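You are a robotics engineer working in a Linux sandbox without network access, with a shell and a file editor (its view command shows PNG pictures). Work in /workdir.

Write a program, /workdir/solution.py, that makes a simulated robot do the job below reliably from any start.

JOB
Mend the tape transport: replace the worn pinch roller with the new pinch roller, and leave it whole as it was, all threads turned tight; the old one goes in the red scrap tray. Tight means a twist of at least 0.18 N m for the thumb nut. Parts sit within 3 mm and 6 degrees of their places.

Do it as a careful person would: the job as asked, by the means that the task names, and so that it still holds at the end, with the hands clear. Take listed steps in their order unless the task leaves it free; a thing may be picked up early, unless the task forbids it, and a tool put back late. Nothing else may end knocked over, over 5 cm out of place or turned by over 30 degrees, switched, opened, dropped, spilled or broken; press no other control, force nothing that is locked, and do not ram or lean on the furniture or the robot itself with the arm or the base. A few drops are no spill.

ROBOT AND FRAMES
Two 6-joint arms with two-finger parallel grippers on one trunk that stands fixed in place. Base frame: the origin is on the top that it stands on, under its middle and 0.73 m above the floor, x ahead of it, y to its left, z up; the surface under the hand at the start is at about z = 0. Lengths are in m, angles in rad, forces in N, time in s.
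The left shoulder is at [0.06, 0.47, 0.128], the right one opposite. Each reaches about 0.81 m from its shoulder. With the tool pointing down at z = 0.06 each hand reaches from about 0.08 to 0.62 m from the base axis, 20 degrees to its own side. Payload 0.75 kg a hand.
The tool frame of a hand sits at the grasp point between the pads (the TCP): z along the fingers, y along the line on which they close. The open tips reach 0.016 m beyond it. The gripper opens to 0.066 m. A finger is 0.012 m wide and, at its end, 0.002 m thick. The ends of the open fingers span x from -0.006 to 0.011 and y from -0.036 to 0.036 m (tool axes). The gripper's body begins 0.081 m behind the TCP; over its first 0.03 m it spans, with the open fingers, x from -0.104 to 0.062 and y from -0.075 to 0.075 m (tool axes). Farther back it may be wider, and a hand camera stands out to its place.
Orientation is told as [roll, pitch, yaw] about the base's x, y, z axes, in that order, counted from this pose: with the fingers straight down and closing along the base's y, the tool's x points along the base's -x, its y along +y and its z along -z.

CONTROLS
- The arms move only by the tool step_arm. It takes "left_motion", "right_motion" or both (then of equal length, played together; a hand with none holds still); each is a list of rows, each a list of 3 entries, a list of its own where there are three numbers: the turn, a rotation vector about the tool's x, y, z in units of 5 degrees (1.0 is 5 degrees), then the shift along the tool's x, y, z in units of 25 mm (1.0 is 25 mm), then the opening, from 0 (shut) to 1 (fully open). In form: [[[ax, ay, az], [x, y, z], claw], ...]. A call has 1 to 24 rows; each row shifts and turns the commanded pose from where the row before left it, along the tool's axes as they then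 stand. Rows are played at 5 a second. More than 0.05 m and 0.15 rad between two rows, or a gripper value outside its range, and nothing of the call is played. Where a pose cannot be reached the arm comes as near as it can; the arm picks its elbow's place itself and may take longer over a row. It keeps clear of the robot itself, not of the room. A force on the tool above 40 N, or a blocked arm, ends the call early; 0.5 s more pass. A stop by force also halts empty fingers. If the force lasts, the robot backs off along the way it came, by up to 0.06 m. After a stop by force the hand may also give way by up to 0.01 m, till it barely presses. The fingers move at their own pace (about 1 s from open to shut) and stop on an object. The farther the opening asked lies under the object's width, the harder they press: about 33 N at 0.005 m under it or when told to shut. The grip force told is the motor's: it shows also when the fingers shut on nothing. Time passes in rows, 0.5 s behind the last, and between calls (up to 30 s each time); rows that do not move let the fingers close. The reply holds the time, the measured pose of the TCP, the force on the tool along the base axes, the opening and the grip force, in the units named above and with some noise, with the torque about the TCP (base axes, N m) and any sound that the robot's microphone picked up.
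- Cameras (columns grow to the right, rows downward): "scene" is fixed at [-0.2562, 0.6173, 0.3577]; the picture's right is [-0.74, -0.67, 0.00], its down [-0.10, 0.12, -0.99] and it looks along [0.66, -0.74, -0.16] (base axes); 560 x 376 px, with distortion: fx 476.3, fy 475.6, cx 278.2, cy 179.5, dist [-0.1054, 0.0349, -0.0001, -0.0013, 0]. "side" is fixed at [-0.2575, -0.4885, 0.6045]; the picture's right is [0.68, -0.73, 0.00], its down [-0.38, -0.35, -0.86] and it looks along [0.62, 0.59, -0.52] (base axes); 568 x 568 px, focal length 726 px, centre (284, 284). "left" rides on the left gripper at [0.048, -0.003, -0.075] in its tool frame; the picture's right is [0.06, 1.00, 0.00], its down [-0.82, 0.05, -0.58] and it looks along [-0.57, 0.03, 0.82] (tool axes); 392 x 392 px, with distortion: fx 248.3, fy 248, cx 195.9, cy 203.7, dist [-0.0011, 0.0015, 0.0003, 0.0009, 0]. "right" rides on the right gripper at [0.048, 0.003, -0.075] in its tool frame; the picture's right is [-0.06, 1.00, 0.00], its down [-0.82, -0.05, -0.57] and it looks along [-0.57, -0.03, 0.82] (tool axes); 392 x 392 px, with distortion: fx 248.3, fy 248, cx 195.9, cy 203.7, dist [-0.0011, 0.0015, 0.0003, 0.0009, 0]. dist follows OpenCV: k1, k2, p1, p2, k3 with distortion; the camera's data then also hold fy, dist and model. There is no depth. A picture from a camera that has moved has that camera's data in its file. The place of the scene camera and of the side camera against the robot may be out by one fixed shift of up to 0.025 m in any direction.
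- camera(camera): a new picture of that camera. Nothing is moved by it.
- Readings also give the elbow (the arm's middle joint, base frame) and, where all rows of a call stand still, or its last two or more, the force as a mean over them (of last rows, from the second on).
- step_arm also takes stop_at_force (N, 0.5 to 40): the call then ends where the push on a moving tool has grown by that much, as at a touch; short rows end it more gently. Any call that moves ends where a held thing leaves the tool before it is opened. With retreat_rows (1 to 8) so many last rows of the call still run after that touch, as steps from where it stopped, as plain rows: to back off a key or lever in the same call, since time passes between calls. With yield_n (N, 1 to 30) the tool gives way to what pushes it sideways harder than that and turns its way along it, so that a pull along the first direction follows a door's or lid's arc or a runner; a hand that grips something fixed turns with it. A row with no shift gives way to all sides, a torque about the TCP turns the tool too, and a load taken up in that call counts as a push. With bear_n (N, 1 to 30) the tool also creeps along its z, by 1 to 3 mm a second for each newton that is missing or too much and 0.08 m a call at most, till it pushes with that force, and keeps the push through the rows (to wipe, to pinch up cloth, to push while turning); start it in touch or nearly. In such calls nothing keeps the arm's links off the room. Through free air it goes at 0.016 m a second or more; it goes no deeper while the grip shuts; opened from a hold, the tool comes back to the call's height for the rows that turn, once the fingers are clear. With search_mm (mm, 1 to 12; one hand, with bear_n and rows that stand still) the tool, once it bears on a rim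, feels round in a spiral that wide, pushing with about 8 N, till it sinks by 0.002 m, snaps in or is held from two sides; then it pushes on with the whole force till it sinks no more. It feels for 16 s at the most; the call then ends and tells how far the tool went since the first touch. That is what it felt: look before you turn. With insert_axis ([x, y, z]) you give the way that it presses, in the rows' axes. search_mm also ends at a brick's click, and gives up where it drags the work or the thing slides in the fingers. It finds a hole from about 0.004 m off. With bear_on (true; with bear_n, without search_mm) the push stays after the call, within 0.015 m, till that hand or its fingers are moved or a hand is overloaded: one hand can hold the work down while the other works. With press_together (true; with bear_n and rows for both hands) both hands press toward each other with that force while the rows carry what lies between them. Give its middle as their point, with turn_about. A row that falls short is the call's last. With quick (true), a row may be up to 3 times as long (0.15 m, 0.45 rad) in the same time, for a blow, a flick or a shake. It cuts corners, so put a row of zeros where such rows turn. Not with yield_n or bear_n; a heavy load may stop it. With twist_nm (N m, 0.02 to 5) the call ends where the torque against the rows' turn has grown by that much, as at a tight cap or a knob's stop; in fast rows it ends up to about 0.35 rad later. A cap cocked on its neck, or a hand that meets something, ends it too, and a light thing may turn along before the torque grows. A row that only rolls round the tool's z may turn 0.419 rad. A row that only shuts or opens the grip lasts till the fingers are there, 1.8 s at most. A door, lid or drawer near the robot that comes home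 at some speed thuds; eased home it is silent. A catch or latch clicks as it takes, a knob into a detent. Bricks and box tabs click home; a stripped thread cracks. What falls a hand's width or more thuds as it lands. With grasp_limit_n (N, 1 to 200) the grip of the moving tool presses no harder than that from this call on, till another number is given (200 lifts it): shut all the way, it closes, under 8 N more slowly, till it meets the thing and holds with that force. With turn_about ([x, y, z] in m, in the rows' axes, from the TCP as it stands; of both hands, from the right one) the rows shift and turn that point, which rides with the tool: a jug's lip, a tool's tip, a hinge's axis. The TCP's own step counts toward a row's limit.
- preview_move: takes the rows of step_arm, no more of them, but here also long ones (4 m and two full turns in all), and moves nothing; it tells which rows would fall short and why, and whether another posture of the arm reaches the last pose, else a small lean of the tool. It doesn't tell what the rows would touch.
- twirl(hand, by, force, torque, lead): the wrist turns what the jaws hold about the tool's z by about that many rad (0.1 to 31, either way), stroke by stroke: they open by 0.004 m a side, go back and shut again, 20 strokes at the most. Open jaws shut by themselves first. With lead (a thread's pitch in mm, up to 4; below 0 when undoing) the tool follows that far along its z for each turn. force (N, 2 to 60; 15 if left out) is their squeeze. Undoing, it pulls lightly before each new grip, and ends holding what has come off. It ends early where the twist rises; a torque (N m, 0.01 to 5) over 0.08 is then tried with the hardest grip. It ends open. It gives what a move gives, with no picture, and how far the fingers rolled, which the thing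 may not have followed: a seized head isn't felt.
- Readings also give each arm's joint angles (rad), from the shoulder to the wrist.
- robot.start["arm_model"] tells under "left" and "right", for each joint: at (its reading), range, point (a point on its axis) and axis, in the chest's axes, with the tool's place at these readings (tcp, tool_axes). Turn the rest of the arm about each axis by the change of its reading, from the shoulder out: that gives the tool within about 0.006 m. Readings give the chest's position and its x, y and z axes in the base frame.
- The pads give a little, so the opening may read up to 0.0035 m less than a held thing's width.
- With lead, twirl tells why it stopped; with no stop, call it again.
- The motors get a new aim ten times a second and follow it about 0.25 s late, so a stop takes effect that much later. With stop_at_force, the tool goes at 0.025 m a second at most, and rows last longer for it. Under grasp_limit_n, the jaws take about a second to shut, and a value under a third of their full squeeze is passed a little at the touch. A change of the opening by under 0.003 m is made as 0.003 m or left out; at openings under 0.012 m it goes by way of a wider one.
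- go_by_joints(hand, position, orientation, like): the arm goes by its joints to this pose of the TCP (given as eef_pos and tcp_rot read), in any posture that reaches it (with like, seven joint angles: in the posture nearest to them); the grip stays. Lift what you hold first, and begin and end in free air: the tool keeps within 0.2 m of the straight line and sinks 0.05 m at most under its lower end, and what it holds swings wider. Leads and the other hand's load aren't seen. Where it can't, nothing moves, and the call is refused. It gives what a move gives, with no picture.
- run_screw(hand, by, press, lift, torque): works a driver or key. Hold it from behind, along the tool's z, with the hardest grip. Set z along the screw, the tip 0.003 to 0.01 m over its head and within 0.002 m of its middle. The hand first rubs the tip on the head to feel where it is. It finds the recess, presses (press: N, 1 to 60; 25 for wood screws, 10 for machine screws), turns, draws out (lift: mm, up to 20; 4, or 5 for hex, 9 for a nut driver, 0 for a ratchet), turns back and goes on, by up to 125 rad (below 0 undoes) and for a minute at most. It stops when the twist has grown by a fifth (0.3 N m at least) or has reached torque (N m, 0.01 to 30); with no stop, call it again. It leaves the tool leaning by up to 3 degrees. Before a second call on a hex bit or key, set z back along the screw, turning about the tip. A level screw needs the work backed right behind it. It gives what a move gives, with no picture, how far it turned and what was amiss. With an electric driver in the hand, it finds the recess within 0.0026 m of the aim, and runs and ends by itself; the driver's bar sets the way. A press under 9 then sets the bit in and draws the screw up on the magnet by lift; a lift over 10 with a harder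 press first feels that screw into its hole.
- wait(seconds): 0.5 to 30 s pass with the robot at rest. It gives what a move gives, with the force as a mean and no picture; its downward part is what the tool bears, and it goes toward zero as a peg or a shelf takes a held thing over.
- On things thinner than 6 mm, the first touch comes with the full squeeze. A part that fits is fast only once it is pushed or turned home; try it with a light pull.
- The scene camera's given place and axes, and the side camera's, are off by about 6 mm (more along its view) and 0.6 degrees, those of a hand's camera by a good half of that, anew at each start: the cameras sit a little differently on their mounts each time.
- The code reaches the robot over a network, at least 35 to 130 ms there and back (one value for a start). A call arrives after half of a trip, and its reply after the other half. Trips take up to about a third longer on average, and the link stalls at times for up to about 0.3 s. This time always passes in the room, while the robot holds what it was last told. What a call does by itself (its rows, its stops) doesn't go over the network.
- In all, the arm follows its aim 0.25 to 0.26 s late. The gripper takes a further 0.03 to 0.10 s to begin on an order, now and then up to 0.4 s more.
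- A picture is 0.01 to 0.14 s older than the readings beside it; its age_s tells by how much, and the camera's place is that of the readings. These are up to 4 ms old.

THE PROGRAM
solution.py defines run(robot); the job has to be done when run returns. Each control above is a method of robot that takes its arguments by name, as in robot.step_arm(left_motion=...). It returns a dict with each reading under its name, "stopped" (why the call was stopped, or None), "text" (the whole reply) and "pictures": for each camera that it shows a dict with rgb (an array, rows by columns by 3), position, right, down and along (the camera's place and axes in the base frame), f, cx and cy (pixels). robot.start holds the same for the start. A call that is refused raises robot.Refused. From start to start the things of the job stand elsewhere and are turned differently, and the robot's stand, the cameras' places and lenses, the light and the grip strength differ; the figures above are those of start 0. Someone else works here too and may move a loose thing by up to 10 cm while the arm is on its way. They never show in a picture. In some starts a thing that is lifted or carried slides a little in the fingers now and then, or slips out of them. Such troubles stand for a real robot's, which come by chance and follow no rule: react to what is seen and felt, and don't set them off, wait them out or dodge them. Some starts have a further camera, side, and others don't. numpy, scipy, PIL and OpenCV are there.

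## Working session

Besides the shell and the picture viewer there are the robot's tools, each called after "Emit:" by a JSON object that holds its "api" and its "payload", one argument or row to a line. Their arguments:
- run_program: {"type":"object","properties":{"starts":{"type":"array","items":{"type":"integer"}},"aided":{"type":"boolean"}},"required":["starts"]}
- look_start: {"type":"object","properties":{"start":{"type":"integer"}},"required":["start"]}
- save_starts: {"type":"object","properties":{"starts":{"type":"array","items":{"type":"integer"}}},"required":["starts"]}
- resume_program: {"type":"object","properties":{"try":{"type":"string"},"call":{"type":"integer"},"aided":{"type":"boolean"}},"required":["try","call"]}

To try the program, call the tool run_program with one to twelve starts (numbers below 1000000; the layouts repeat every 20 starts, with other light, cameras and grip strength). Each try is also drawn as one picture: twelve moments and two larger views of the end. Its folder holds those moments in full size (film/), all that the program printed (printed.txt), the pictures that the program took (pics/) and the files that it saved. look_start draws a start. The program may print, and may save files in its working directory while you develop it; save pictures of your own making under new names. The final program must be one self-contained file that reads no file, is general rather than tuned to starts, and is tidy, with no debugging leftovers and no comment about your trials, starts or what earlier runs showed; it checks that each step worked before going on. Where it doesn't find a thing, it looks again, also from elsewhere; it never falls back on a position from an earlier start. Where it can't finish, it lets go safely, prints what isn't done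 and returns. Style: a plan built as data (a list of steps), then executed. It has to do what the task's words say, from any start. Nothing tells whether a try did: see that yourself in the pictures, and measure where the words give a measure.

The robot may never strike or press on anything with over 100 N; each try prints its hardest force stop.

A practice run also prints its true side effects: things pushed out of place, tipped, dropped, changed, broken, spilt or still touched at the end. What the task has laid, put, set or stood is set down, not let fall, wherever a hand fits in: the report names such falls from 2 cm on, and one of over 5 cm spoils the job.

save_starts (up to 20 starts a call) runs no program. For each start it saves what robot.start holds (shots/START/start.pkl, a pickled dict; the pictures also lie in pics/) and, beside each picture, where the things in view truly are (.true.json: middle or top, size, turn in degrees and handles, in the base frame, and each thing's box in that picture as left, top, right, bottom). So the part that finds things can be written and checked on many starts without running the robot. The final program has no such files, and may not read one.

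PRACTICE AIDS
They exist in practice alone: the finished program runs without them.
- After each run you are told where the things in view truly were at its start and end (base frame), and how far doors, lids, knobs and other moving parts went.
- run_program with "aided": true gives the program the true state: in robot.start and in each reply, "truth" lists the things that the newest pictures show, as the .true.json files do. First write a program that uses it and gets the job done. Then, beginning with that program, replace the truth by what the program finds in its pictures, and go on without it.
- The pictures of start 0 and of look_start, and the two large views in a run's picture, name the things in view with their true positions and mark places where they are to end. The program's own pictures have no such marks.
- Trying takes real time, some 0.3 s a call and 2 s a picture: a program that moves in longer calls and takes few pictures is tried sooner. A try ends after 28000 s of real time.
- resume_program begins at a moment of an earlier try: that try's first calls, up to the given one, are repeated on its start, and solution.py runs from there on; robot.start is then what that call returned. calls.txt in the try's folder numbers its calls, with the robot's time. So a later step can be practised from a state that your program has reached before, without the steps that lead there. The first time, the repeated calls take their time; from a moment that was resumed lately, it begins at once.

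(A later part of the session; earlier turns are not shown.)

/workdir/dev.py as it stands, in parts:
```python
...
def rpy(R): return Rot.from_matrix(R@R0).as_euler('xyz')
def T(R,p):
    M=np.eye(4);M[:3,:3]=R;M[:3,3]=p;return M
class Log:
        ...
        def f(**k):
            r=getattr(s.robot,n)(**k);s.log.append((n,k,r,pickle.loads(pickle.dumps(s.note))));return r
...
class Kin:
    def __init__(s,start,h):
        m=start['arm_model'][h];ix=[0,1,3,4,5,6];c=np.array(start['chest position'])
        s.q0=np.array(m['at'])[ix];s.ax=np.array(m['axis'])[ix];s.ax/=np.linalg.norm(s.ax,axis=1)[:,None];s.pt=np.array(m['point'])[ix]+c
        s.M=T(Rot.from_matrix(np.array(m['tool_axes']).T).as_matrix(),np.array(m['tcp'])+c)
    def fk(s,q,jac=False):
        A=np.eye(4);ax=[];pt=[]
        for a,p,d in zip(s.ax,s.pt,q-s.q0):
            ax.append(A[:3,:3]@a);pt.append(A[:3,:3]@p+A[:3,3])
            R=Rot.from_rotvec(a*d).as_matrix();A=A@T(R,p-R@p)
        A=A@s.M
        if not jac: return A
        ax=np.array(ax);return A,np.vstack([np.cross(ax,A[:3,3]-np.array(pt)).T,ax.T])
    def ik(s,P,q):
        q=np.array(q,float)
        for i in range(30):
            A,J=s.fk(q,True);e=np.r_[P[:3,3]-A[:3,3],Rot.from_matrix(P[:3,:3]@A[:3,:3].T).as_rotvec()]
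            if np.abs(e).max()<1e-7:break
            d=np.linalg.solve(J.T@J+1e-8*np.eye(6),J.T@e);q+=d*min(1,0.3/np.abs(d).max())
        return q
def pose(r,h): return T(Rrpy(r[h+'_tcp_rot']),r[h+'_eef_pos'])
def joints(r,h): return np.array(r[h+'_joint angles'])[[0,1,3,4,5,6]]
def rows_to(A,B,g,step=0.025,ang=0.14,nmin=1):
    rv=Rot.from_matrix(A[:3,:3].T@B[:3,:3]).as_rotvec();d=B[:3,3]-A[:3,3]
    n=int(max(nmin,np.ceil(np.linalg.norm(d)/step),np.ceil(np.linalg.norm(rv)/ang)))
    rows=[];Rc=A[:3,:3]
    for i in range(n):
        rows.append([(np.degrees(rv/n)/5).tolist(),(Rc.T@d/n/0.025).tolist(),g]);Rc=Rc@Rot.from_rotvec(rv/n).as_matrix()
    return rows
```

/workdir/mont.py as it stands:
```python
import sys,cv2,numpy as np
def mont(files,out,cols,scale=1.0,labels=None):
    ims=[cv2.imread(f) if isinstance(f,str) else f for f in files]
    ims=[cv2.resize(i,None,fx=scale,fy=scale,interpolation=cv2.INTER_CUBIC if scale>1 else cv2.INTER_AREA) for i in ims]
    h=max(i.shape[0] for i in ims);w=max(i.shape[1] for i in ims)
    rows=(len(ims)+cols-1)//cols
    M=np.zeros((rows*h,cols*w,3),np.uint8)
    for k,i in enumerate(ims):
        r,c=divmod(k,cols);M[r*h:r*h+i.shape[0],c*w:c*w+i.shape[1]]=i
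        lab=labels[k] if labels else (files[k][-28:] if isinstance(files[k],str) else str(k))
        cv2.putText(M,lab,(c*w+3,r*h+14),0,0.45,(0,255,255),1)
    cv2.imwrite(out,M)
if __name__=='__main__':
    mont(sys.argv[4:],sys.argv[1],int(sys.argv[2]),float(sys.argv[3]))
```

```bash
cd /workdir; python3 -c "import matplotlib; print(matplotlib.__version__)"; cat > an1.py <<'E'
from dev import *
import sys
np.set_printoptions(precision=1,suppress=True,linewidth=200)
L=pickle.load(open(sys.argv[1]+'/log.pkl','rb'));S=L[0][2]
h=sys.argv[2];K=Kin(S,h);qp=joints(S,h)
k=0
for n,a,r,C in L[1:]:
    if n=='camera' or (n=='step_arm' and h+'_motion' not in a): continue
    q=K.ik(pose(r,h),joints(r,h));qc=K.ik(C[h],q);A,J=K.fk(q,True)
    tau=J.T@np.r_[r[h+'_contact_force'],r[h+'_torque']]
    k+=1
    if int(sys.argv[3])<=k<int(sys.argv[4]): print(n[:4],'dq',(q-qp)*1e3,'err',(qc-q)*1e3,'tau',tau,(q-joints(r,h))[:3]*1e3)
    qp=q
E
python3 an1.py runs/004_start0 left 1 64
```

```text
step dq [-174.4  -61.4  285.1    1.3 -206.3 -175.3] err [ -4.1 -27.   16.8  -0.7 -19.   -3.9] tau [ 0.4 -0.4 -4.4  0.2 -2.5  0. ] [-0.4  0.6 -0.9]
step dq [ -11.9    3.   142.9   -0.4 -177.9  -11.8] err [ -1.2   4.6  17.9  -0.3 -19.7  -1.1] tau [ 0.3 -1.6 -2.   0.1 -0.2  0. ] [ 0.8 -1.3  1. ]
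step dq [  98.8 -111.4  106.6   -0.4   24.6   98.8] err [ 10.6 -25.6  20.1   0.2 -11.5  10.7] tau [-0.3 -0.3 -3.9 -0.2 -2.7 -0. ] [-0.5  1.2 -0.4]
step dq [  -99.4    94.5  -150.     -0.2    44.2 -1663.2] err [-0.5  7.8 -6.8 -0.8 -6.7 -6.4] tau [ 0.3  0.8  3.8  0.   2.2 -0. ] [ 1.2 -0.3 -0.4]
step dq [  -1.     5.4   -8.8    2.     1.6 2756.7] err [ 0.5  2.1  2.2 -1.5 -9.1  6.7] tau [-0.1  0.2  1.5 -0.2  0.7 -0. ] [ 0.1 -0.9 -1.1]
step dq [  155.1   158.6  -295.4     0.2   141.2 -1026.6] err [ 5.2  4.3 -5.8 -1.9 -6.9 -6.8] tau [-0.6  1.2  4.5 -0.3  2.4  0. ] [ 0.3 -0.2  0.4]
step dq [  -5.3   25.   128.1   -0.4 -160.1  -14.6] err [  1.4   4.8  15.7  -1.5 -21.8  -1.4] tau [ 0.2 -2.  -1.9  0.1 -0.   0. ] [-0.   1.7 -2.5]
step dq [102.6 -90.2 106.8   0.7   5.9 103.4] err [  8.  -27.4  18.6  -2.1 -15.2   4.5] tau [-0.4 -0.6 -4.6 -0.3 -3.2 -0. ] [-0.4  0.6 -1.6]
step dq [  -96.3    79.2  -158.     -3.5    64.1 -1663.7] err [ -4.9   5.6  -3.2   0.2 -11.6 -10.9] tau [0.1 1.5 4.9 0.1 2.5 0. ] [-0.7  0.8 -2.6]
step dq [  -2.7    0.7   -1.7   -1.7   -2.1 2758.4] err [ -2.2   4.7  -1.3   3.2 -10.5   0.5] tau [-0.2  0.1  2.1 -0.2  1.8 -0. ] [0.6 0.5 0.7]
step dq [  125.4   231.2  -437.6     1.3   206.1 -1063. ] err [ -0.1   1.    3.5   1.8 -10.5  -8.9] tau [-0.1  2.3  5.5  0.   3.4  0. ] [-0.1  0.7 -1.9]
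step dq [  -1.2   -0.6  171.6   -0.2 -176.   -10. ] err [ -7.7   6.2   8.4   2.  -15.6  -7.8] tau [ 0.4 -2.4 -2.8  0.2 -0.8  0. ] [ 0.8  0.2 -1.3]
step dq [ 91.9 -73.3 117.5   0.  -14.1  91.8] err [  2.  -33.8  12.6   2.  -10.1   2.1] tau [-0.2 -0.6 -4.9 -0.  -3.3 -0. ] [-0.3  0.9  0.2]
step dq [  -93.8    76.9  -181.1    -1.     79.3 -1657.8] err [ -5.7   1.   -8.9   1.8   1.8 -11.7] tau [0.6 1.8 5.3 0.4 3.3 0. ] [ 0.9  0.8 -3. ]
step dq [  -1.9    6.5  -14.9    0.2   13.6 2754.1] err [ -3.8  -5.8   6.3   2.7 -13.    4.2] tau [-0.2  1.7  4.7 -0.1  3.  -0.1] [-0.   2.3 -3.8]
step dq [   61.3   202.4  -437.6    -0.3   232.4 -1117.3] err [  0.6  -0.9  -0.5   3.1  -7.3 -12.6] tau [-0.2  2.9  5.9  0.   4.6  0. ] [ 0.3 -0.3 -1.4]
step dq [  -7.1   -2.6  234.8    3.1 -205.4  -16.7] err [ -0.6 -30.9   6.8   0.  -11.4  -4.3] tau [ 0.2 -1.5 -5.2  0.  -4.1  0. ] [ 0.2  1.  -1.6]
step dq [  90.8 -109.3  142.2    0.   -31.4   88.8] err [  4.6 -40.4  11.6   0.   -8.3   2.9] tau [-0.4 -1.4 -5.5 -0.3 -4.  -0. ] [-0.  -0.2  0.6]
step dq [  -87.3    86.9  -221.1    -3.2   104.5 -1651.3] err [ -4.1   4.  -19.4   2.    8.4 -11.8] tau [ 0.3  2.7  6.   0.2  4.3 -0. ] [ 0.7  1.6 -2.5]
step dq [  -0.6   14.3  -29.6    0.    21.7 2753.4] err [ -3.4 -10.6  10.7   3.1 -14.7   5. ] tau [ 0.6  2.1  4.4  0.3  3.1 -0. ] [ 0.1  1.9 -2.1]
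step dq [ -145.2  -421.8   714.3     3.8  -271.4 -1328.4] err [ -6.7 -35.8  13.8  -0.8 -12.7 -15.3] tau [ 0.2 -0.5 -4.8  0.2 -2.9  0.1] [-0.2  0.1 -1.7]
wait dq [-0.9 -2.2  4.4 -0.1 -2.2 -2.9] err [ -5.8 -33.6   9.4  -0.7 -10.6 -12.4] tau [ 0.2 -0.2 -3.9  0.1 -2.5  0. ] [-0.  -0.2 -1.4]
wait dq [-0.8 -2.5  1.3 -1.6 -0.1 -0.5] err [ -5.  -31.1   8.1   0.9 -10.4 -11.9] tau [-0.1  0.2 -2.7  0.  -1.9  0.1] [-0.8  0.3 -1. ]
step dq [-1.  -0.6  0.5  0.6 -0.6 -1.1] err [ -7.8 -26.1   1.8   0.3  -8.3 -14.6] tau [ 0.9  1.2 -0.2  0.5 -0.8  0. ] [ 0.2 -0.3 -0.5]
step dq [-4.3 -0.7  0.3  0.4 -0.3 -6.4] err [ -7.3 -21.   -4.4  -0.2  -6.5 -12. ] tau [ 0.3  1.3  0.8  0.3 -0.1  0.1] [-0.1 -1.  -0.2]
step dq [-3.7  0.6 -2.2 -0.1  1.6 -3.7] err [ -7.3 -17.2  -8.1  -0.1  -6.6 -12. ] tau [0.2 2.  3.1 0.2 1.2 0.1] [-0.9 -0.4 -1.4]
step dq [-3.   0.1 -9.4 -0.8 -0.6 -2.8] err [ -8.  -12.8  -4.6   0.7  -4.5 -12.9] tau [0.3 1.9 4.1 0.2 1.7 0. ] [ 0.1 -0.3 -1.8]
step dq [-6.3 -0.3 -1.7  1.1 -1.  -5.4] err [ -5.3  -8.1  -9.   -0.5  -2.  -11.2] tau [0.3 1.5 3.8 0.2 1.7 0.1] [-1.2 -0.6  0.5]
step dq [ 0.3  0.9 -1.8 -1.3  2.5  0.5] err [ -2.  -13.4  -1.1   0.9  -6.   -8. ] tau [-0.   1.8  3.3  0.   1.2  0. ] [-0.9  0.3 -1.3]
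step dq [-0.8 -0.8  0.8  1.3 -1.4 -1. ] err [  2.6 -17.    4.1  -0.4  -6.1  -3.3] tau [-0.2  0.4 -0.6  0.  -0.8  0. ] [-0.7 -0.5 -0.6]
step dq [ 3.3  0.2  0.8 -0.5  1.2  2.4] err [  3.  -21.6   9.2   0.1  -8.8  -1.9] tau [-0.3 -0.9 -4.  -0.1 -2.4 -0.1] [-0.4 -0.4 -1.8]
step dq [ 5.  -1.   4.8 -0.4 -0.2  5. ] err [  1.8 -25.   10.2   0.5 -10.1  -3.1] tau [-0.1 -0.8 -4.1  0.  -2.4 -0. ] [-0.4 -1.4 -1. ]
step dq [ 3.   0.3  7.9 -0.1 -0.3  2.9] err [  2.6 -29.6   8.1   0.5 -11.2  -2.2] tau [-0.3 -0.3 -4.1 -0.1 -2.5 -0. ] [ 0.6  0.9 -1.1]
step dq [ 5.1 -2.9  3.6  0.2 -0.7  5. ] err [  1.4 -31.1  10.3   0.4 -11.9  -3.4] tau [-0.3 -0.2 -4.5 -0.1 -2.9 -0. ] [ 0.6 -0.  -1.5]
step dq [ 2.5 -4.3  5.4  0.1 -1.2  2.5] err [  2.7 -31.1  10.6   0.3 -12.1  -2.1] tau [-0.1 -0.  -4.1 -0.  -2.8 -0. ] [-0.8  0.7 -1.1]
step dq [ 3.9 -2.9  5.6 -0.5 -1.9  4. ] err [  2.7 -32.6  10.7   0.8 -11.6  -2.2] tau [ 0.  -0.4 -4.7  0.  -2.9 -0. ] [ 0.1 -0.1 -0.5]
step dq [ 2.6 -4.5  7.1  0.1 -2.6  2.6] err [  4.  -32.3   9.3   0.7 -10.3  -0.9] tau [-0.2 -0.1 -4.3 -0.1 -2.8 -0.1] [-1.4 -1.6 -0.4]
step dq [ 4.2 -4.6  6.6  0.1 -1.9  4.2] err [  3.7 -31.9   8.3   0.6  -9.7  -1.1] tau [-0.4 -0.1 -4.2 -0.2 -2.7 -0. ] [-0.1 -0.2 -0.9]
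step dq [ 0.1 -2.   1.7  1.3 -1.2 -0. ] err [ -0.4 -25.7   1.1  -0.7  -7.2  -5. ] tau [-0.3  0.8 -1.7 -0.1 -1.6  0. ] [-2.   0.8 -1.2]
step dq [-0.7 -0.6  0.2 -1.6 -0.8 -0.4] err [ -3.6 -20.8  -4.7   0.9  -5.1  -8.5] tau [-0.2  1.8  2.1 -0.1  0.4  0. ] [-0.7  0.1  0.9]
step dq [-0.6  0.4 -8.1 -0.4  3.4 -0.5] err [ -6.8 -16.9  -2.3   1.2  -7.1 -11.8] tau [0.3 1.9 3.1 0.2 0.9 0. ] [ 0.7  0.6 -0.2]
step dq [-5.5 -0.9 -2.6  1.  -0.9 -3.6] err [ -5.1 -11.7  -5.4   0.3  -4.9 -12.1] tau [0.3 1.9 3.6 0.2 1.3 0.1] [ 0.1 -0.3  0.2]
step dq [-3.8  0.9 -3.9 -0.2  1.6 -5.7] err [ -5.2  -8.3  -7.3   0.5  -5.1 -10.1] tau [0.1 1.6 3.7 0.1 1.5 0. ] [-0.7  0.6  0.3]
step dq [-5.3 -0.3 -1.6  1.2  0.4 -5.5] err [ -3.2 -12.9   1.   -0.7  -7.1  -8. ] tau [0.3 0.4 0.4 0.2 0.  0.1] [ 0.   0.2 -0.3]
step dq [-3.2  0.6 -1.1 -0.1  0.5 -3.2] err [ -3.3 -18.5   8.7  -0.6  -9.2  -8.1] tau [ 0.2 -0.1 -1.6  0.2 -1.   0.1] [-0.2  0.8 -1.4]
step dq [-3.9  0.4  1.2 -1.4 -0.1 -3.8] err [ -2.7 -23.8  14.    0.8 -10.7  -7.7] tau [ 0.2 -0.7 -4.   0.1 -2.6  0. ] [-0.2  1.2 -1.2]
step dq [-4.1  0.4  6.3  0.3  0.3 -4.2] err [ -2.1 -29.2  14.1   0.4 -12.6  -6.9] tau [ 0.4 -0.6 -4.1  0.2 -2.6  0. ] [ 0.7  1.6 -2. ]
step dq [-2.9 -3.4 10.   0.2 -2.4 -3. ] err [ -2.6 -30.7  10.6   0.3 -11.8  -7.4] tau [ 0.5 -0.6 -5.   0.3 -3.   0. ] [-1.1  0.3  1. ]
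step dq [ 0.  -0.9  1.2  0.1 -0.3  2. ] err [  0.8 -24.9   2.9   0.2  -9.9  -6. ] tau [-0.3  0.5 -1.1 -0.1 -0.8 -0. ] [ 0.9 -0.6  0.2]
step dq [ 1.6 -0.1 -2.7 -0.9  0.6 -0.2] err [  2.6 -19.9  -0.9   1.   -9.   -2.4] tau [-0.5  1.9  3.1 -0.3  0.9 -0.1] [-0.5  1.3 -0.4]
step dq [ 4.8  0.2 -3.  -0.  -0.   4.9] err [  1.2 -15.2  -4.4   1.1  -7.5  -3.8] tau [ 0.1  2.3  3.5  0.   1.1 -0.1] [ 0.3  1.5 -0.4]
step dq [ 4.6  0.1 -5.3 -0.2  0.9  4.7] err [ -0.1 -10.3  -5.6   1.3  -6.8  -5.1] tau [-0.3  1.7  4.  -0.1  1.9 -0.1] [-0.1  1.6 -1.7]
step dq [ 1.8 -0.7 -8.6  1.5 -0.   1.7] err [ 1.5 -4.6 -3.6 -0.3 -5.2 -3.5] tau [-0.4  1.6  4.8 -0.2  2.4 -0.1] [-0.3  0.9 -0.3]
step dq [ 3.2  0.1 -5.5 -1.   0.5  3.3] err [ 1.6  0.3 -4.8  0.8 -4.1 -3.5] tau [-0.7  1.2  4.7 -0.4  2.5 -0. ] [-0.1 -1.  -0.8]
step dq [ 2.4  5.3 -6.1  0.   0.8  2.4] err [ 2.5  0.  -5.5  0.8 -3.2 -2.6] tau [-0.4  1.2  4.4 -0.2  2.3 -0. ] [ 0.3  0.2 -0.8]
step dq [ 2.1  3.9 -7.9  0.   4.   2.1] err [ 3.7  1.2 -4.3  0.7 -5.4 -1.4] tau [-0.2  1.1  4.6 -0.1  2.5 -0. ] [-0.6 -0.9 -0.7]
step dq [ 4.1  5.1 -8.9 -1.3  5.3  4.3] err [ 2.8  1.2 -2.3  2.  -9.  -2.4] tau [-0.2  1.1  4.8 -0.1  2.7 -0. ] [ 1.5  1.2 -2.6]
step dq [ 4.   3.2 -5.   1.3  0.3  3.9] err [ 1.9  3.1 -4.2  0.7 -7.5 -3.1] tau [-0.3  0.9  4.6 -0.1  2.6 -0. ] [ 0.5  0.4 -0.6]
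step dq [-0.   0.5 -0.6 -0.   0.2 -0. ] err [-1.2 -2.5  3.4  0.7 -9.4 -6.3] tau [ 0.2 -0.9 -0.2  0.2  0.4 -0. ] [ 0.5 -1.1  0.8]
step dq [ 0.2  0.2  7.1 -0.1 -1.   0.2] err [ -4.7  -7.8   3.    0.8 -10.2  -9.7] tau [ 0.3 -1.4 -3.3  0.2 -1.4  0. ] [ 0.7 -0.9 -1.1]
step dq [-4.3  1.   2.7 -0.4  1.3 -4.3] err [ -3.7 -13.8   7.1   1.2 -13.2  -8.7] tau [ 0.5 -1.1 -3.4  0.3 -1.6  0.1] [-0.6  0.1 -1.4]
step dq [-4.2 -0.9  4.9  0.8 -2.  -4.3] err [ -2.8 -18.    8.8   0.4 -12.9  -7.7] tau [ 0.4 -1.3 -4.   0.2 -1.9  0. ] [-0.7 -0.8 -1.4]
step dq [-1.2  0.3  8.1 -0.9 -1.3 -1.2] err [ -4.9 -23.3   7.4   1.3 -13.3  -9.9] tau [ 0.1 -0.8 -4.1  0.2 -2.3  0.1] [-0.9  1.6 -0.4]Traceback (most recent call last):
  File "<string>", line 1, in <module>
    import matplotlib; print(matplotlib.__version__)
    ^^^^^^^^^^^^^^^^^
ModuleNotFoundError: No module named 'matplotlib'
```

```bash
cd /workdir
python3 - <<'E'
import cv2,glob
from mont import mont
fs=sorted(f for f in glob.glob('runs/004_start1/pics/*.png') if '000_' not in f)
ims=[cv2.rotate(cv2.imread(f),cv2.ROTATE_180) for f in fs]
sel=list(range(5,15))+list(range(25,30))
mont([ims[i] for i in sel],'v/a.png',5,1.0,[fs[i][-13:] for i in sel])
E
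```

```text
(no output)
```

View /workdir/v/a.png

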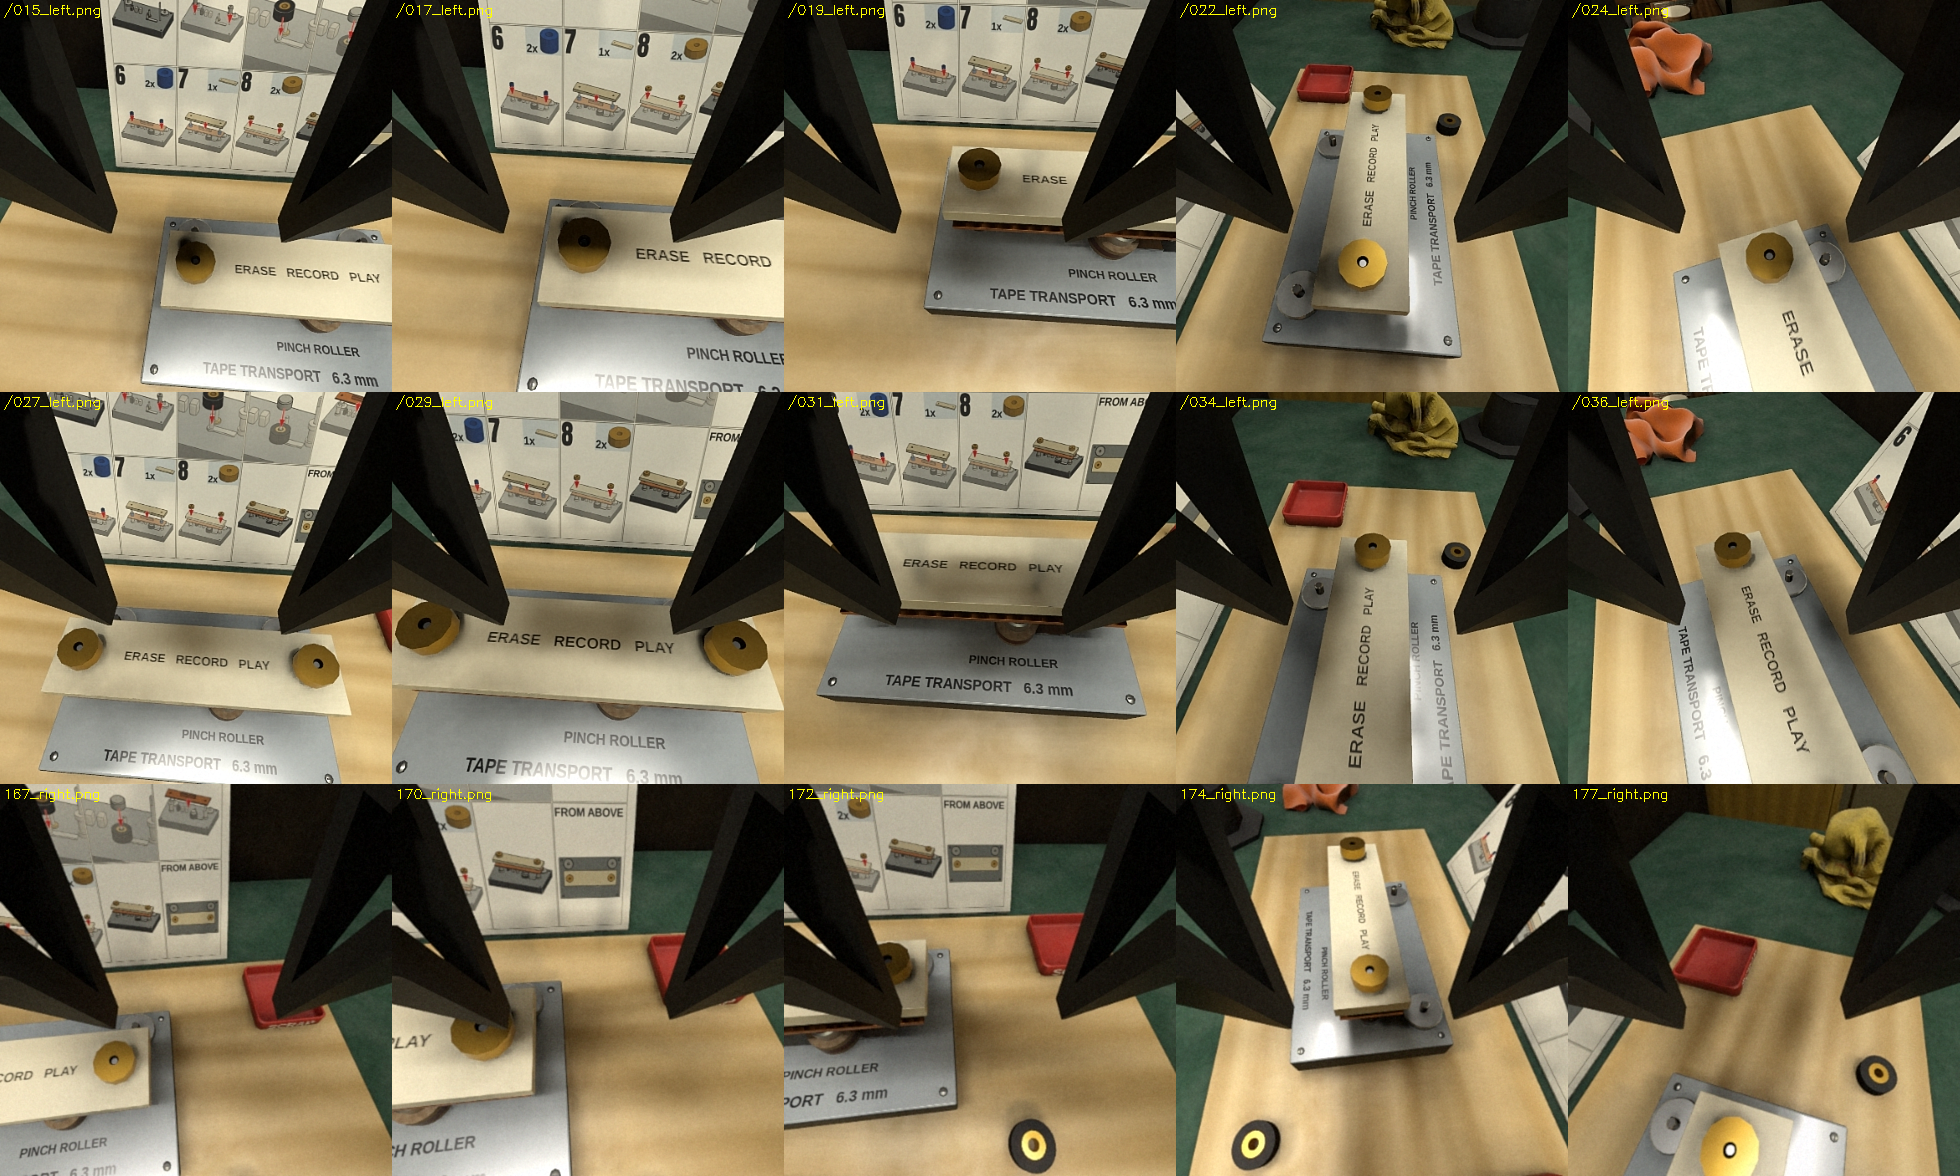

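```bash
cd /workdir; cat > vis0.py <<'E'
import cv2,numpy as np
from dev import *
def camT(p): 
    R=np.array([p['right'],p['down'],p['along']]).T
    return T(Rot.from_matrix(R).as_matrix(),p['position'])
def project(pic,C,P):
    X=(P-C[:3,3])@C[:3,:3];z=np.maximum(X[:,2],1e-3);x=X[:,0]/z;y=X[:,1]/z
    k1,k2,p1,p2,k3=pic.get('dist',np.zeros(5));r2=np.minimum(x*x+y*y,4);g=1+r2*(k1+r2*(k2+r2*k3))
    return np.c_[pic['f']*(x*g+2*p1*x*y+p2*(r2+2*x*x))+pic['cx'],pic.get('fy',pic['f'])*(y*g+p1*(r2+2*y*y)+2*p2*x*y)+pic['cy']]
def rays(pic,C,uv):
    K=np.array([[pic['f'],0,pic['cx']],[0,pic.get('fy',pic['f']),pic['cy']],[0,0,1]])
    n=cv2.undistortPoints(np.array(uv,float).reshape(-1,1,2),K,np.array(pic.get('dist',np.zeros(5)),float)).reshape(-1,2)
    return np.c_[n,np.ones(len(n))]@C[:3,:3].T
def onplane(pic,C,uv,z):
    d=rays(pic,C,uv);return C[:3,3]+d*((z-C[2,3])/d[:,2])[:,None]
def box_edges(lo,hi,eye,step):
    lo=np.array(lo,float);hi=np.array(hi,float);P=[];D=[]
    for a in range(3):
        b,c=[i for i in range(3) if i!=a]
        for sb in(0,1):
            for sc in(0,1):
                vb=eye[b]>hi[b] if sb else eye[b]<lo[b];vc=eye[c]>hi[c] if sc else eye[c]<lo[c]
                if not(vb or vc):continue
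                n=max(1,int((hi[a]-lo[a])/step));p=np.zeros((n,3));p[:,a]=lo[a]+(np.arange(n)+.5)/n*(hi[a]-lo[a]);p[:,b]=(lo,hi)[sb][b];p[:,c]=(lo,hi)[sc][c]
                P.append(p);D.append(np.tile(np.eye(3)[a],(n,1)))
    return np.vstack(P),np.vstack(D)
def box_hides(lo,hi,eye,P):
    d=P-eye;d[np.abs(d)<1e-9]=1e-9;t0=(np.array(lo)-eye)/d;t1=(np.array(hi)-eye)/d
    a=np.minimum(t0,t1).max(1);b=np.maximum(t0,t1).min(1);return (a<b)&(a<0.995)&(b>0)
def profiles(img,uv,nrm,r):
    s=np.arange(-r-1,r+1.01,0.5);tan=np.c_[-nrm[:,1],nrm[:,0]];out=0
    for t in(-1.5,0,1.5):
        m=(uv[:,None]+s[None,:,None]*nrm[:,None]+t*tan[:,None]).astype(np.float32)
        out=out+cv2.remap(img,m[...,0],m[...,1],cv2.INTER_LINEAR,borderMode=cv2.BORDER_REPLICATE)/3
    return s[2:-2],(out[:,4:]-out[:,:-4])
def prep(rgb):
    a=np.sqrt(cv2.GaussianBlur(rgb.astype(np.float32),(0,0),0.7)+6)
    return np.dstack([a.mean(2),(a[...,0]-a[...,2])*1.2,(a[...,1]-(a[...,0]+a[...,2])/2)*1.2]).astype(np.float32)
def step(C,d): 
    C=C.copy();C[:3,3]+=d[:3];C[:3,:3]=Rot.from_rotvec(d[3:]).as_matrix()@C[:3,:3];return C
def fit(pic,C,model,mask,radii=(12,8,5,3,3),sig=(0.02,0.1)):
    img=prep(pic['rgb']);C0=C
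    for r in radii:
        P,D=model(C[:3,3]);uv=project(pic,C,P);t=project(pic,C,P+1e-4*D)-uv;t/=np.linalg.norm(t,axis=1)[:,None]+1e-12
        ok=(uv>3).all(1)&(uv<388).all(1)&(((P-C[:3,3])@C[:3,2])>0.02)
        ok[ok]=~mask[uv[ok,1].astype(int),uv[ok,0].astype(int)]
        P,uv,t=P[ok],uv[ok],t[ok];n=np.c_[-t[:,1],t[:,0]]
        s,g=profiles(img,uv,n,r);g=np.linalg.norm(g,axis=2)
        pk=np.zeros_like(g,bool);pk[:,1:-1]=(g[:,1:-1]>=g[:,:-2])&(g[:,1:-1]>g[:,2:])&(g[:,1:-1]>0.35)
        off=np.zeros_like(g);off[:,1:-1]=0.25*(g[:,:-2]-g[:,2:])/np.minimum(g[:,:-2]-2*g[:,1:-1]+g[:,2:],-1e-6);S=s+np.clip(off,-.5,.5)
        W=pk*np.minimum(g,1.5)
        J=np.array([((project(pic,step(C,e*1e-5),P)-uv)*n).sum(1)/1e-5 for e in np.eye(6)]).T
        e0=np.r_[C[:3,3]-C0[:3,3],Rot.from_matrix(C[:3,:3]@C0[:3,:3].T).as_rotvec()];Pi=np.diag(1/np.repeat(sig,3)**2);d=np.zeros(6)
        for sc in np.geomspace(r*0.6,max(0.6,r/6),8):
            res=S-(J@d)[:,None];w=W*np.exp(-0.5*(res/sc)**2);ws=w.sum(1);m=(w*S).sum(1)/(ws+1e-9);wt=ws/(ws+0.15)/sc**2
            H=J.T@(wt[:,None]*J)+Pi;d=np.linalg.solve(H,J.T@(wt*m)-Pi@e0)
        C=step(C,d)
    good=ws>0.2
    return C,good.mean(),np.sqrt(np.mean((m-J@d)[good]**2)),project(pic,C,P),good,np.linalg.inv(H)
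def draw(pic,uv,good,k=2):
    im=cv2.resize(pic['rgb'][...,::-1].copy(),None,fx=k,fy=k,interpolation=cv2.INTER_CUBIC)
    for u,g in zip(uv,good): cv2.circle(im,tuple(np.round((u+.5)*k-.5).astype(int).tolist()),1,(0,255,0) if g else (0,0,255),-1)
    return cv2.rotate(im,cv2.ROTATE_180)
def darkmask(pic):
    m=(cv2.GaussianBlur(pic['rgb'].max(2),(0,0),1.5)<60).astype(np.uint8);m=cv2.morphologyEx(m,cv2.MORPH_OPEN,np.ones((15,15)))
    m[:140]=0
    return cv2.dilate(m,np.ones((13,13)))>0
def whole(Y):
    o=np.array([0.335,Y,0])
    B=[(o+(-.16,-.33,0),o+(.16,.33,.009)),(o+(-.075,-.12,.009),o+(.075,.12,.045)),(o+(-.028,-.104,.099),o+(.028,.104,.111))]
    def model(eye):
        E=[box_edges(*b,eye,s) for b,s in zip(B,(0.01,0.005,0.004))];P=np.vstack([e[0] for e in E]);D=np.vstack([e[1] for e in E])
        hid=np.any([box_hides(*b,eye,P) for b in B],0)|(P[:,2]<0.001)
        return P[~hid],D[~hid]
    return model
E
cat > an2.py <<'E'
from vis0 import *
from mont import mont
import sys
np.set_printoptions(precision=1,suppress=True,linewidth=200)
L=pickle.load(open(sys.argv[1]+'/log.pkl','rb'));ims=[];out=[];rng=np.random.default_rng(0)
for n,a,r,_ in L:
    if n!='camera': last=r;continue
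    h=a['camera'];pic=r['pictures'][h];C0=camT(pic);mask=darkmask(pic);best=None;A=pose(last,h)
    for k in range(14):
        d=np.r_[rng.normal(0,.004,3),rng.normal(0,.035,3)]*(k>0);Cs=step(C0,d)
        try:f=fit(pic,Cs,whole(0.09),mask)
        except Exception as e: continue
        if best is None or f[4].sum()>best[4].sum():best=f
    C=best[0];At=C@np.linalg.inv(C0)@A
    print(h,(A[:3,3]*1e3).round(),round(rpy(A[:3,:3])[2],1),'tcp err',(At[:3,3]-A[:3,3])*1e3,'rot',np.degrees(Rot.from_matrix(C[:3,:3]@C0[:3,:3].T).as_rotvec()),round(best[1],2),round(best[2],2),np.sqrt(np.diag(best[5]))[:3]*1e3)
    ims.append(draw(pic,best[3],best[4],1.5));out.append((h,last,pic,C,best[1]))
pickle.dump(out,open(sys.argv[1]+'/fits.pkl','wb'))
mont([ims[i] for i in(5,6,8,12,25,28)],'v/a.png',3)
E
python3 an2.py runs/004_start0;python3 an2.py runs/004_start1
```

```text
left [331. 247. 216.] 0.0 tcp err [ 0.5 -3.8 -0.5] rot [ 0.6 -3.1  1.6] 0.95 0.37 [0.3 0.3 0.3]
left [335. 249. 172.] 0.0 tcp err [ 1.  -2.9  0.1] rot [ 0.4 -2.9  1.3] 0.98 0.41 [0.3 0.5 0.5]
left [285. 250. 178.] 0.0 tcp err [ 0.6 -2.6  1. ] rot [-0.1 -2.8  1.2] 0.94 0.35 [0.2 0.3 0.2]
left [332. 252. 191.] -1.6 tcp err [ 2.1 -4.5  1. ] rot [ 0.4 -2.7  1.4] 0.95 0.42 [0.2 0.1 0.2]
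left [334. 251. 191.] 1.2 tcp err [-0.3 -3.4 -0.4] rot [ 0.6 -2.7  1.5] 0.96 0.47 [0.3 0.2 0.3]
left [329. 175. 220.] 0.0 tcp err [-0.3 -4.1 -0.1] rot [-0.1 -2.9  1.7] 1.0 0.39 [0.2 0.3 0.4]
left [335. 173. 172.] 0.0 tcp err [-0.3 -5.1  0.4] rot [ 0.3 -2.7  1.3] 0.98 0.44 [0.1 0.4 0.3]
left [284. 171. 175.] 0.0 tcp err [-0.5 -5.7  0.8] rot [-0.1 -2.6  1.3] 0.98 0.27 [0.2 0.4 0.1]
left [331. 173. 191.] -1.6 tcp err [ 0.8 -6.9  0.2] rot [-0.2 -2.8  1.5] 0.96 0.38 [0.1 0.1 0.1]
left [333. 174. 192.] 1.2 tcp err [-1.7 -4.5 -0.2] rot [-0.1 -2.8  1.4] 0.97 0.36 [0.1 0.2 0.2]
left [329.  92. 222.] 0.0 tcp err [-1.8 -5.8 -0.4] rot [-0.4 -2.9  1.8] 0.98 0.35 [0.2 0.6 0.2]
left [332.  89. 170.] 0.0 tcp err [-1.5 -4.5  0.2] rot [-0.8 -2.7  1.4] 0.94 0.32 [0.1 0.7 0.2]
left [282.  89. 169.] 0.0 tcp err [-1.8 -6.4 -0.1] rot [-0.5 -2.7  1.4] 0.98 0.27 [0.2 0.6 0.1]
left [332.  90. 188.] -1.6 tcp err [-0.5 -8.1 -0.3] rot [-0.4 -2.7  1.6] 0.93 0.35 [0.1 0.3 0.1]
left [333.  90. 189.] 1.2 tcp err [-3.3 -5.8 -0.9] rot [-0.4 -2.8  1.6] 0.97 0.33 [0.1 0.3 0.1]
left [330.  42. 219.] 0.0 tcp err [-2.7 -5.5 -0.6] rot [-0.8 -2.7  2. ] 0.98 0.35 [0.2 0.6 0.3]
left [335.  40. 151.] 0.0 tcp err [-1.4  6.3 28.4] rot [-0.8  4.2  1.5] 0.67 0.62 [0.1 0.5 0.3]
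left [283.  39. 164.] 0.0 tcp err [-3.1 -6.5 -0.6] rot [-0.7 -2.6  1.5] 0.99 0.3 [0.1 0.3 0.1]
left [333.  40. 186.] -1.6 tcp err [-1.1 -9.  -0.7] rot [-0.4 -2.6  1.9] 0.95 0.47 [0.1 0.3 0.2]
left [334.  40. 188.] 1.2 tcp err [-4.1 -6.3 -1.1] rot [-0.5 -2.7  1.8] 0.97 0.3 [0.1 0.1 0.1]
right [ 329. -105.  222.] 0.0 tcp err [ 1.7  8.1 -4.3] rot [ 0.3 -2.4 -0.4] 0.97 0.45 [0.3 0.5 0.3]
right [ 335. -101.  172.] -0.0 tcp err [ 2.2 14.7 -8.4] rot [-1.8 -3.4 -0.3] 0.95 0.41 [0.3 0.8 0.6]
right [ 283. -100.  172.] 0.0 tcp err [ 1.8  6.3 -3.6] rot [ 1.1 -2.   0.1] 0.95 0.6 [0.3 0.5 0.3]
right [ 332. -102.  193.] 1.6 tcp err [-3.8 11.5 -2.5] rot [ 0.7 -2.  -0. ] 0.94 0.35 [0.2 0.1 0.2]
right [ 334. -102.  192.] -1.2 tcp err [ 1.5  1.1 -3.3] rot [ 0.6 -1.7 -0. ] 1.0 0.19 [0.8 0.7 0.3]
right [330. -44. 221.] -0.0 tcp err [ 1.1  6.6 -4.3] rot [ 0.9 -2.2 -0.3] 0.96 0.49 [0.3 0.3 0.4]
right [333. -40. 158.] -0.0 tcp err [ 1.7  5.4 -6. ] rot [ 1.3 -2.5  0.2] 0.89 0.44 [0.1 0.3 0.4]
right [281. -41. 165.] 0.0 tcp err [3.4 6.7 3.5] rot [ 1.3 -0.5  0. ] 0.88 0.49 [0.2 0.3 0.3]
right [332. -43. 191.] 1.6 tcp err [-4.6 11.7 -3. ] rot [ 0.8 -1.9 -0.1] 0.99 0.37 [0.1 0.1 0.2]
right [334. -42. 191.] -1.2 tcp err [-1.1  1.3 -3.7] rot [ 0.8 -2.  -0.1] 0.93 0.42 [0.2 0.2 0.2]
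left [331. 246. 217.] -0.0 tcp err [-1.6 -1.1  1. ] rot [-1.2  0.1 -0.4] 0.91 0.43 [0.3 0.4 0.3]
left [335. 250. 171.] 0.0 tcp err [-1.6 -1.9 -1.2] rot [-0.5 -0.3  0.1] 0.96 0.42 [0.3 0.7 0.7]
left [282. 250. 178.] 0.0 tcp err [-0.6  0.1 -0.2] rot [-1.3  0.2 -0.1] 0.93 0.4 [0.3 0.3 0.2]
left [333. 250. 189.] -1.6 tcp err [-1.1 -0.4  0.5] rot [-1.2 -0.1  0. ] 0.92 0.42 [0.2 0.1 0.2]
left [334. 251. 190.] 1.2 tcp err [-1.1 -0.3 -0.4] rot [-1.2  0.3 -0.6] 0.98 0.53 [0.3 0.2 0.2]
left [328. 174. 221.] 0.0 tcp err [-1.7  0.2  0. ] rot [-1.2  0.1 -0.2] 0.99 0.43 [0.2 0.3 0.3]
left [334. 172. 172.] 0.0 tcp err [-1.9 -0.7  2.2] rot [-0.8  0.3 -0.1] 0.99 0.37 [0.1 0.3 0.4]
left [282. 170. 174.] -0.0 tcp err [-0.7 -0.5  0.4] rot [-1.   0.6 -0.1] 0.99 0.27 [0.2 0.4 0.2]
left [332. 173. 191.] -1.6 tcp err [-1.2 -0.7  0.4] rot [-1.1  0.1  0.1] 0.97 0.36 [0.1 0.1 0.1]
left [334. 173. 191.] 1.2 tcp err [-1.4 -0.1  0.2] rot [-1.3  0.4 -0.7] 0.95 0.35 [0.1 0.2 0.2]
left [330.  92. 220.] 0.0 tcp err [-1.2  0.4  0.4] rot [-1.1  0.3 -0.1] 0.94 0.37 [0.2 0.6 0.1]
left [334.  88. 172.] 0.0 tcp err [-1.5  0.9  1.9] rot [-1.3  0.4 -0.4] 0.95 0.34 [0.1 0.7 0.2]
left [283.  88. 169.] 0.0 tcp err [-0.5 -0.7  0.2] rot [-0.9  0.7 -0.2] 0.98 0.24 [0.1 0.6 0.1]
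left [332.  91. 189.] -1.6 tcp err [-0.7 -1.4  0.4] rot [-1.1  0.3 -0.1] 0.93 0.37 [0.1 0.3 0.1]
left [334.  91. 189.] 1.2 tcp err [-1.5 -0.5  0.4] rot [-1.3  0.5 -0.7] 0.96 0.3 [0.1 0.3 0.1]
left [330.  42. 219.] 0.0 tcp err [0.  0.5 1.1] rot [-1.3  0.6  0. ] 0.93 0.39 [0.2 0.5 0.2]
left [335.  39. 153.] -0.0 tcp err [-1.2  0.6  1.9] rot [-1.3  0.6 -0.6] 1.0 0.34 [0.1 0.4 0.3]
left [281.  40. 164.] 0.0 tcp err [-0.6 -0.9  0.1] rot [-1.   0.6 -0.4] 0.99 0.28 [0.1 0.4 0.1]
left [333.  41. 187.] -1.6 tcp err [-0.7 -1.4  0.7] rot [-1.   0.3 -0.2] 0.93 0.41 [0.1 0.3 0.1]
left [334.  40. 187.] 1.2 tcp err [-1.  -0.5  0.7] rot [-1.2  0.6 -1. ] 0.96 0.31 [0.1 0.1 0.1]
right [ 328. -107.  224.] 0.0 tcp err [-0.9 -0.5  4.8] rot [-2.1 -0.5 -3.2] 0.89 0.5 [0.4 0.6 0.4]
right [ 333. -100.  173.] 0.0 tcp err [-0.1  5.   3. ] rot [-3.4 -0.8 -3.1] 0.96 0.51 [0.3 0.8 0.5]
right [ 283. -100.  173.] 0.0 tcp err [ 1.9 -2.6  5.6] rot [-1.1 -0.3 -2.5] 0.9 0.53 [0.3 0.5 0.2]
right [ 330. -102.  192.] 1.6 tcp err [ 0.8 -2.1  6. ] rot [-1.5 -0.7 -2.9] 0.89 0.35 [0.2 0.1 0.2]
right [ 332. -103.  192.] -1.2 tcp err [ 2.8 -0.9  5.2] rot [-1.1  0.1 -2.4] 1.0 0.22 [0.9 0.7 0.3]
right [328. -44. 222.] -0.0 tcp err [-0.4 -2.3  4.5] rot [-1.3 -0.5 -3.3] 0.89 0.49 [0.3 0.3 0.4]
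right [332. -40. 157.] 0.0 tcp err [ 0.3 -0.2  7.5] rot [-1.8 -0.4 -2.6] 0.94 0.45 [0.2 0.3 0.6]
right [282. -41. 170.] -0.0 tcp err [ 1.5 -1.5  6. ] rot [-1.3 -0.3 -2.7] 0.97 0.45 [0.2 0.2 0.2]
right [330. -43. 191.] 1.6 tcp err [-0.1 -2.7  6.1] rot [-1.5 -0.8 -3.3] 0.99 0.45 [0.2 0.1 0.2]
right [333. -42. 192.] -1.2 tcp err [ 1.2 -0.8  5.5] rot [-1.1 -0.2 -2.5] 0.95 0.53 [0.2 0.2 0.2]
```

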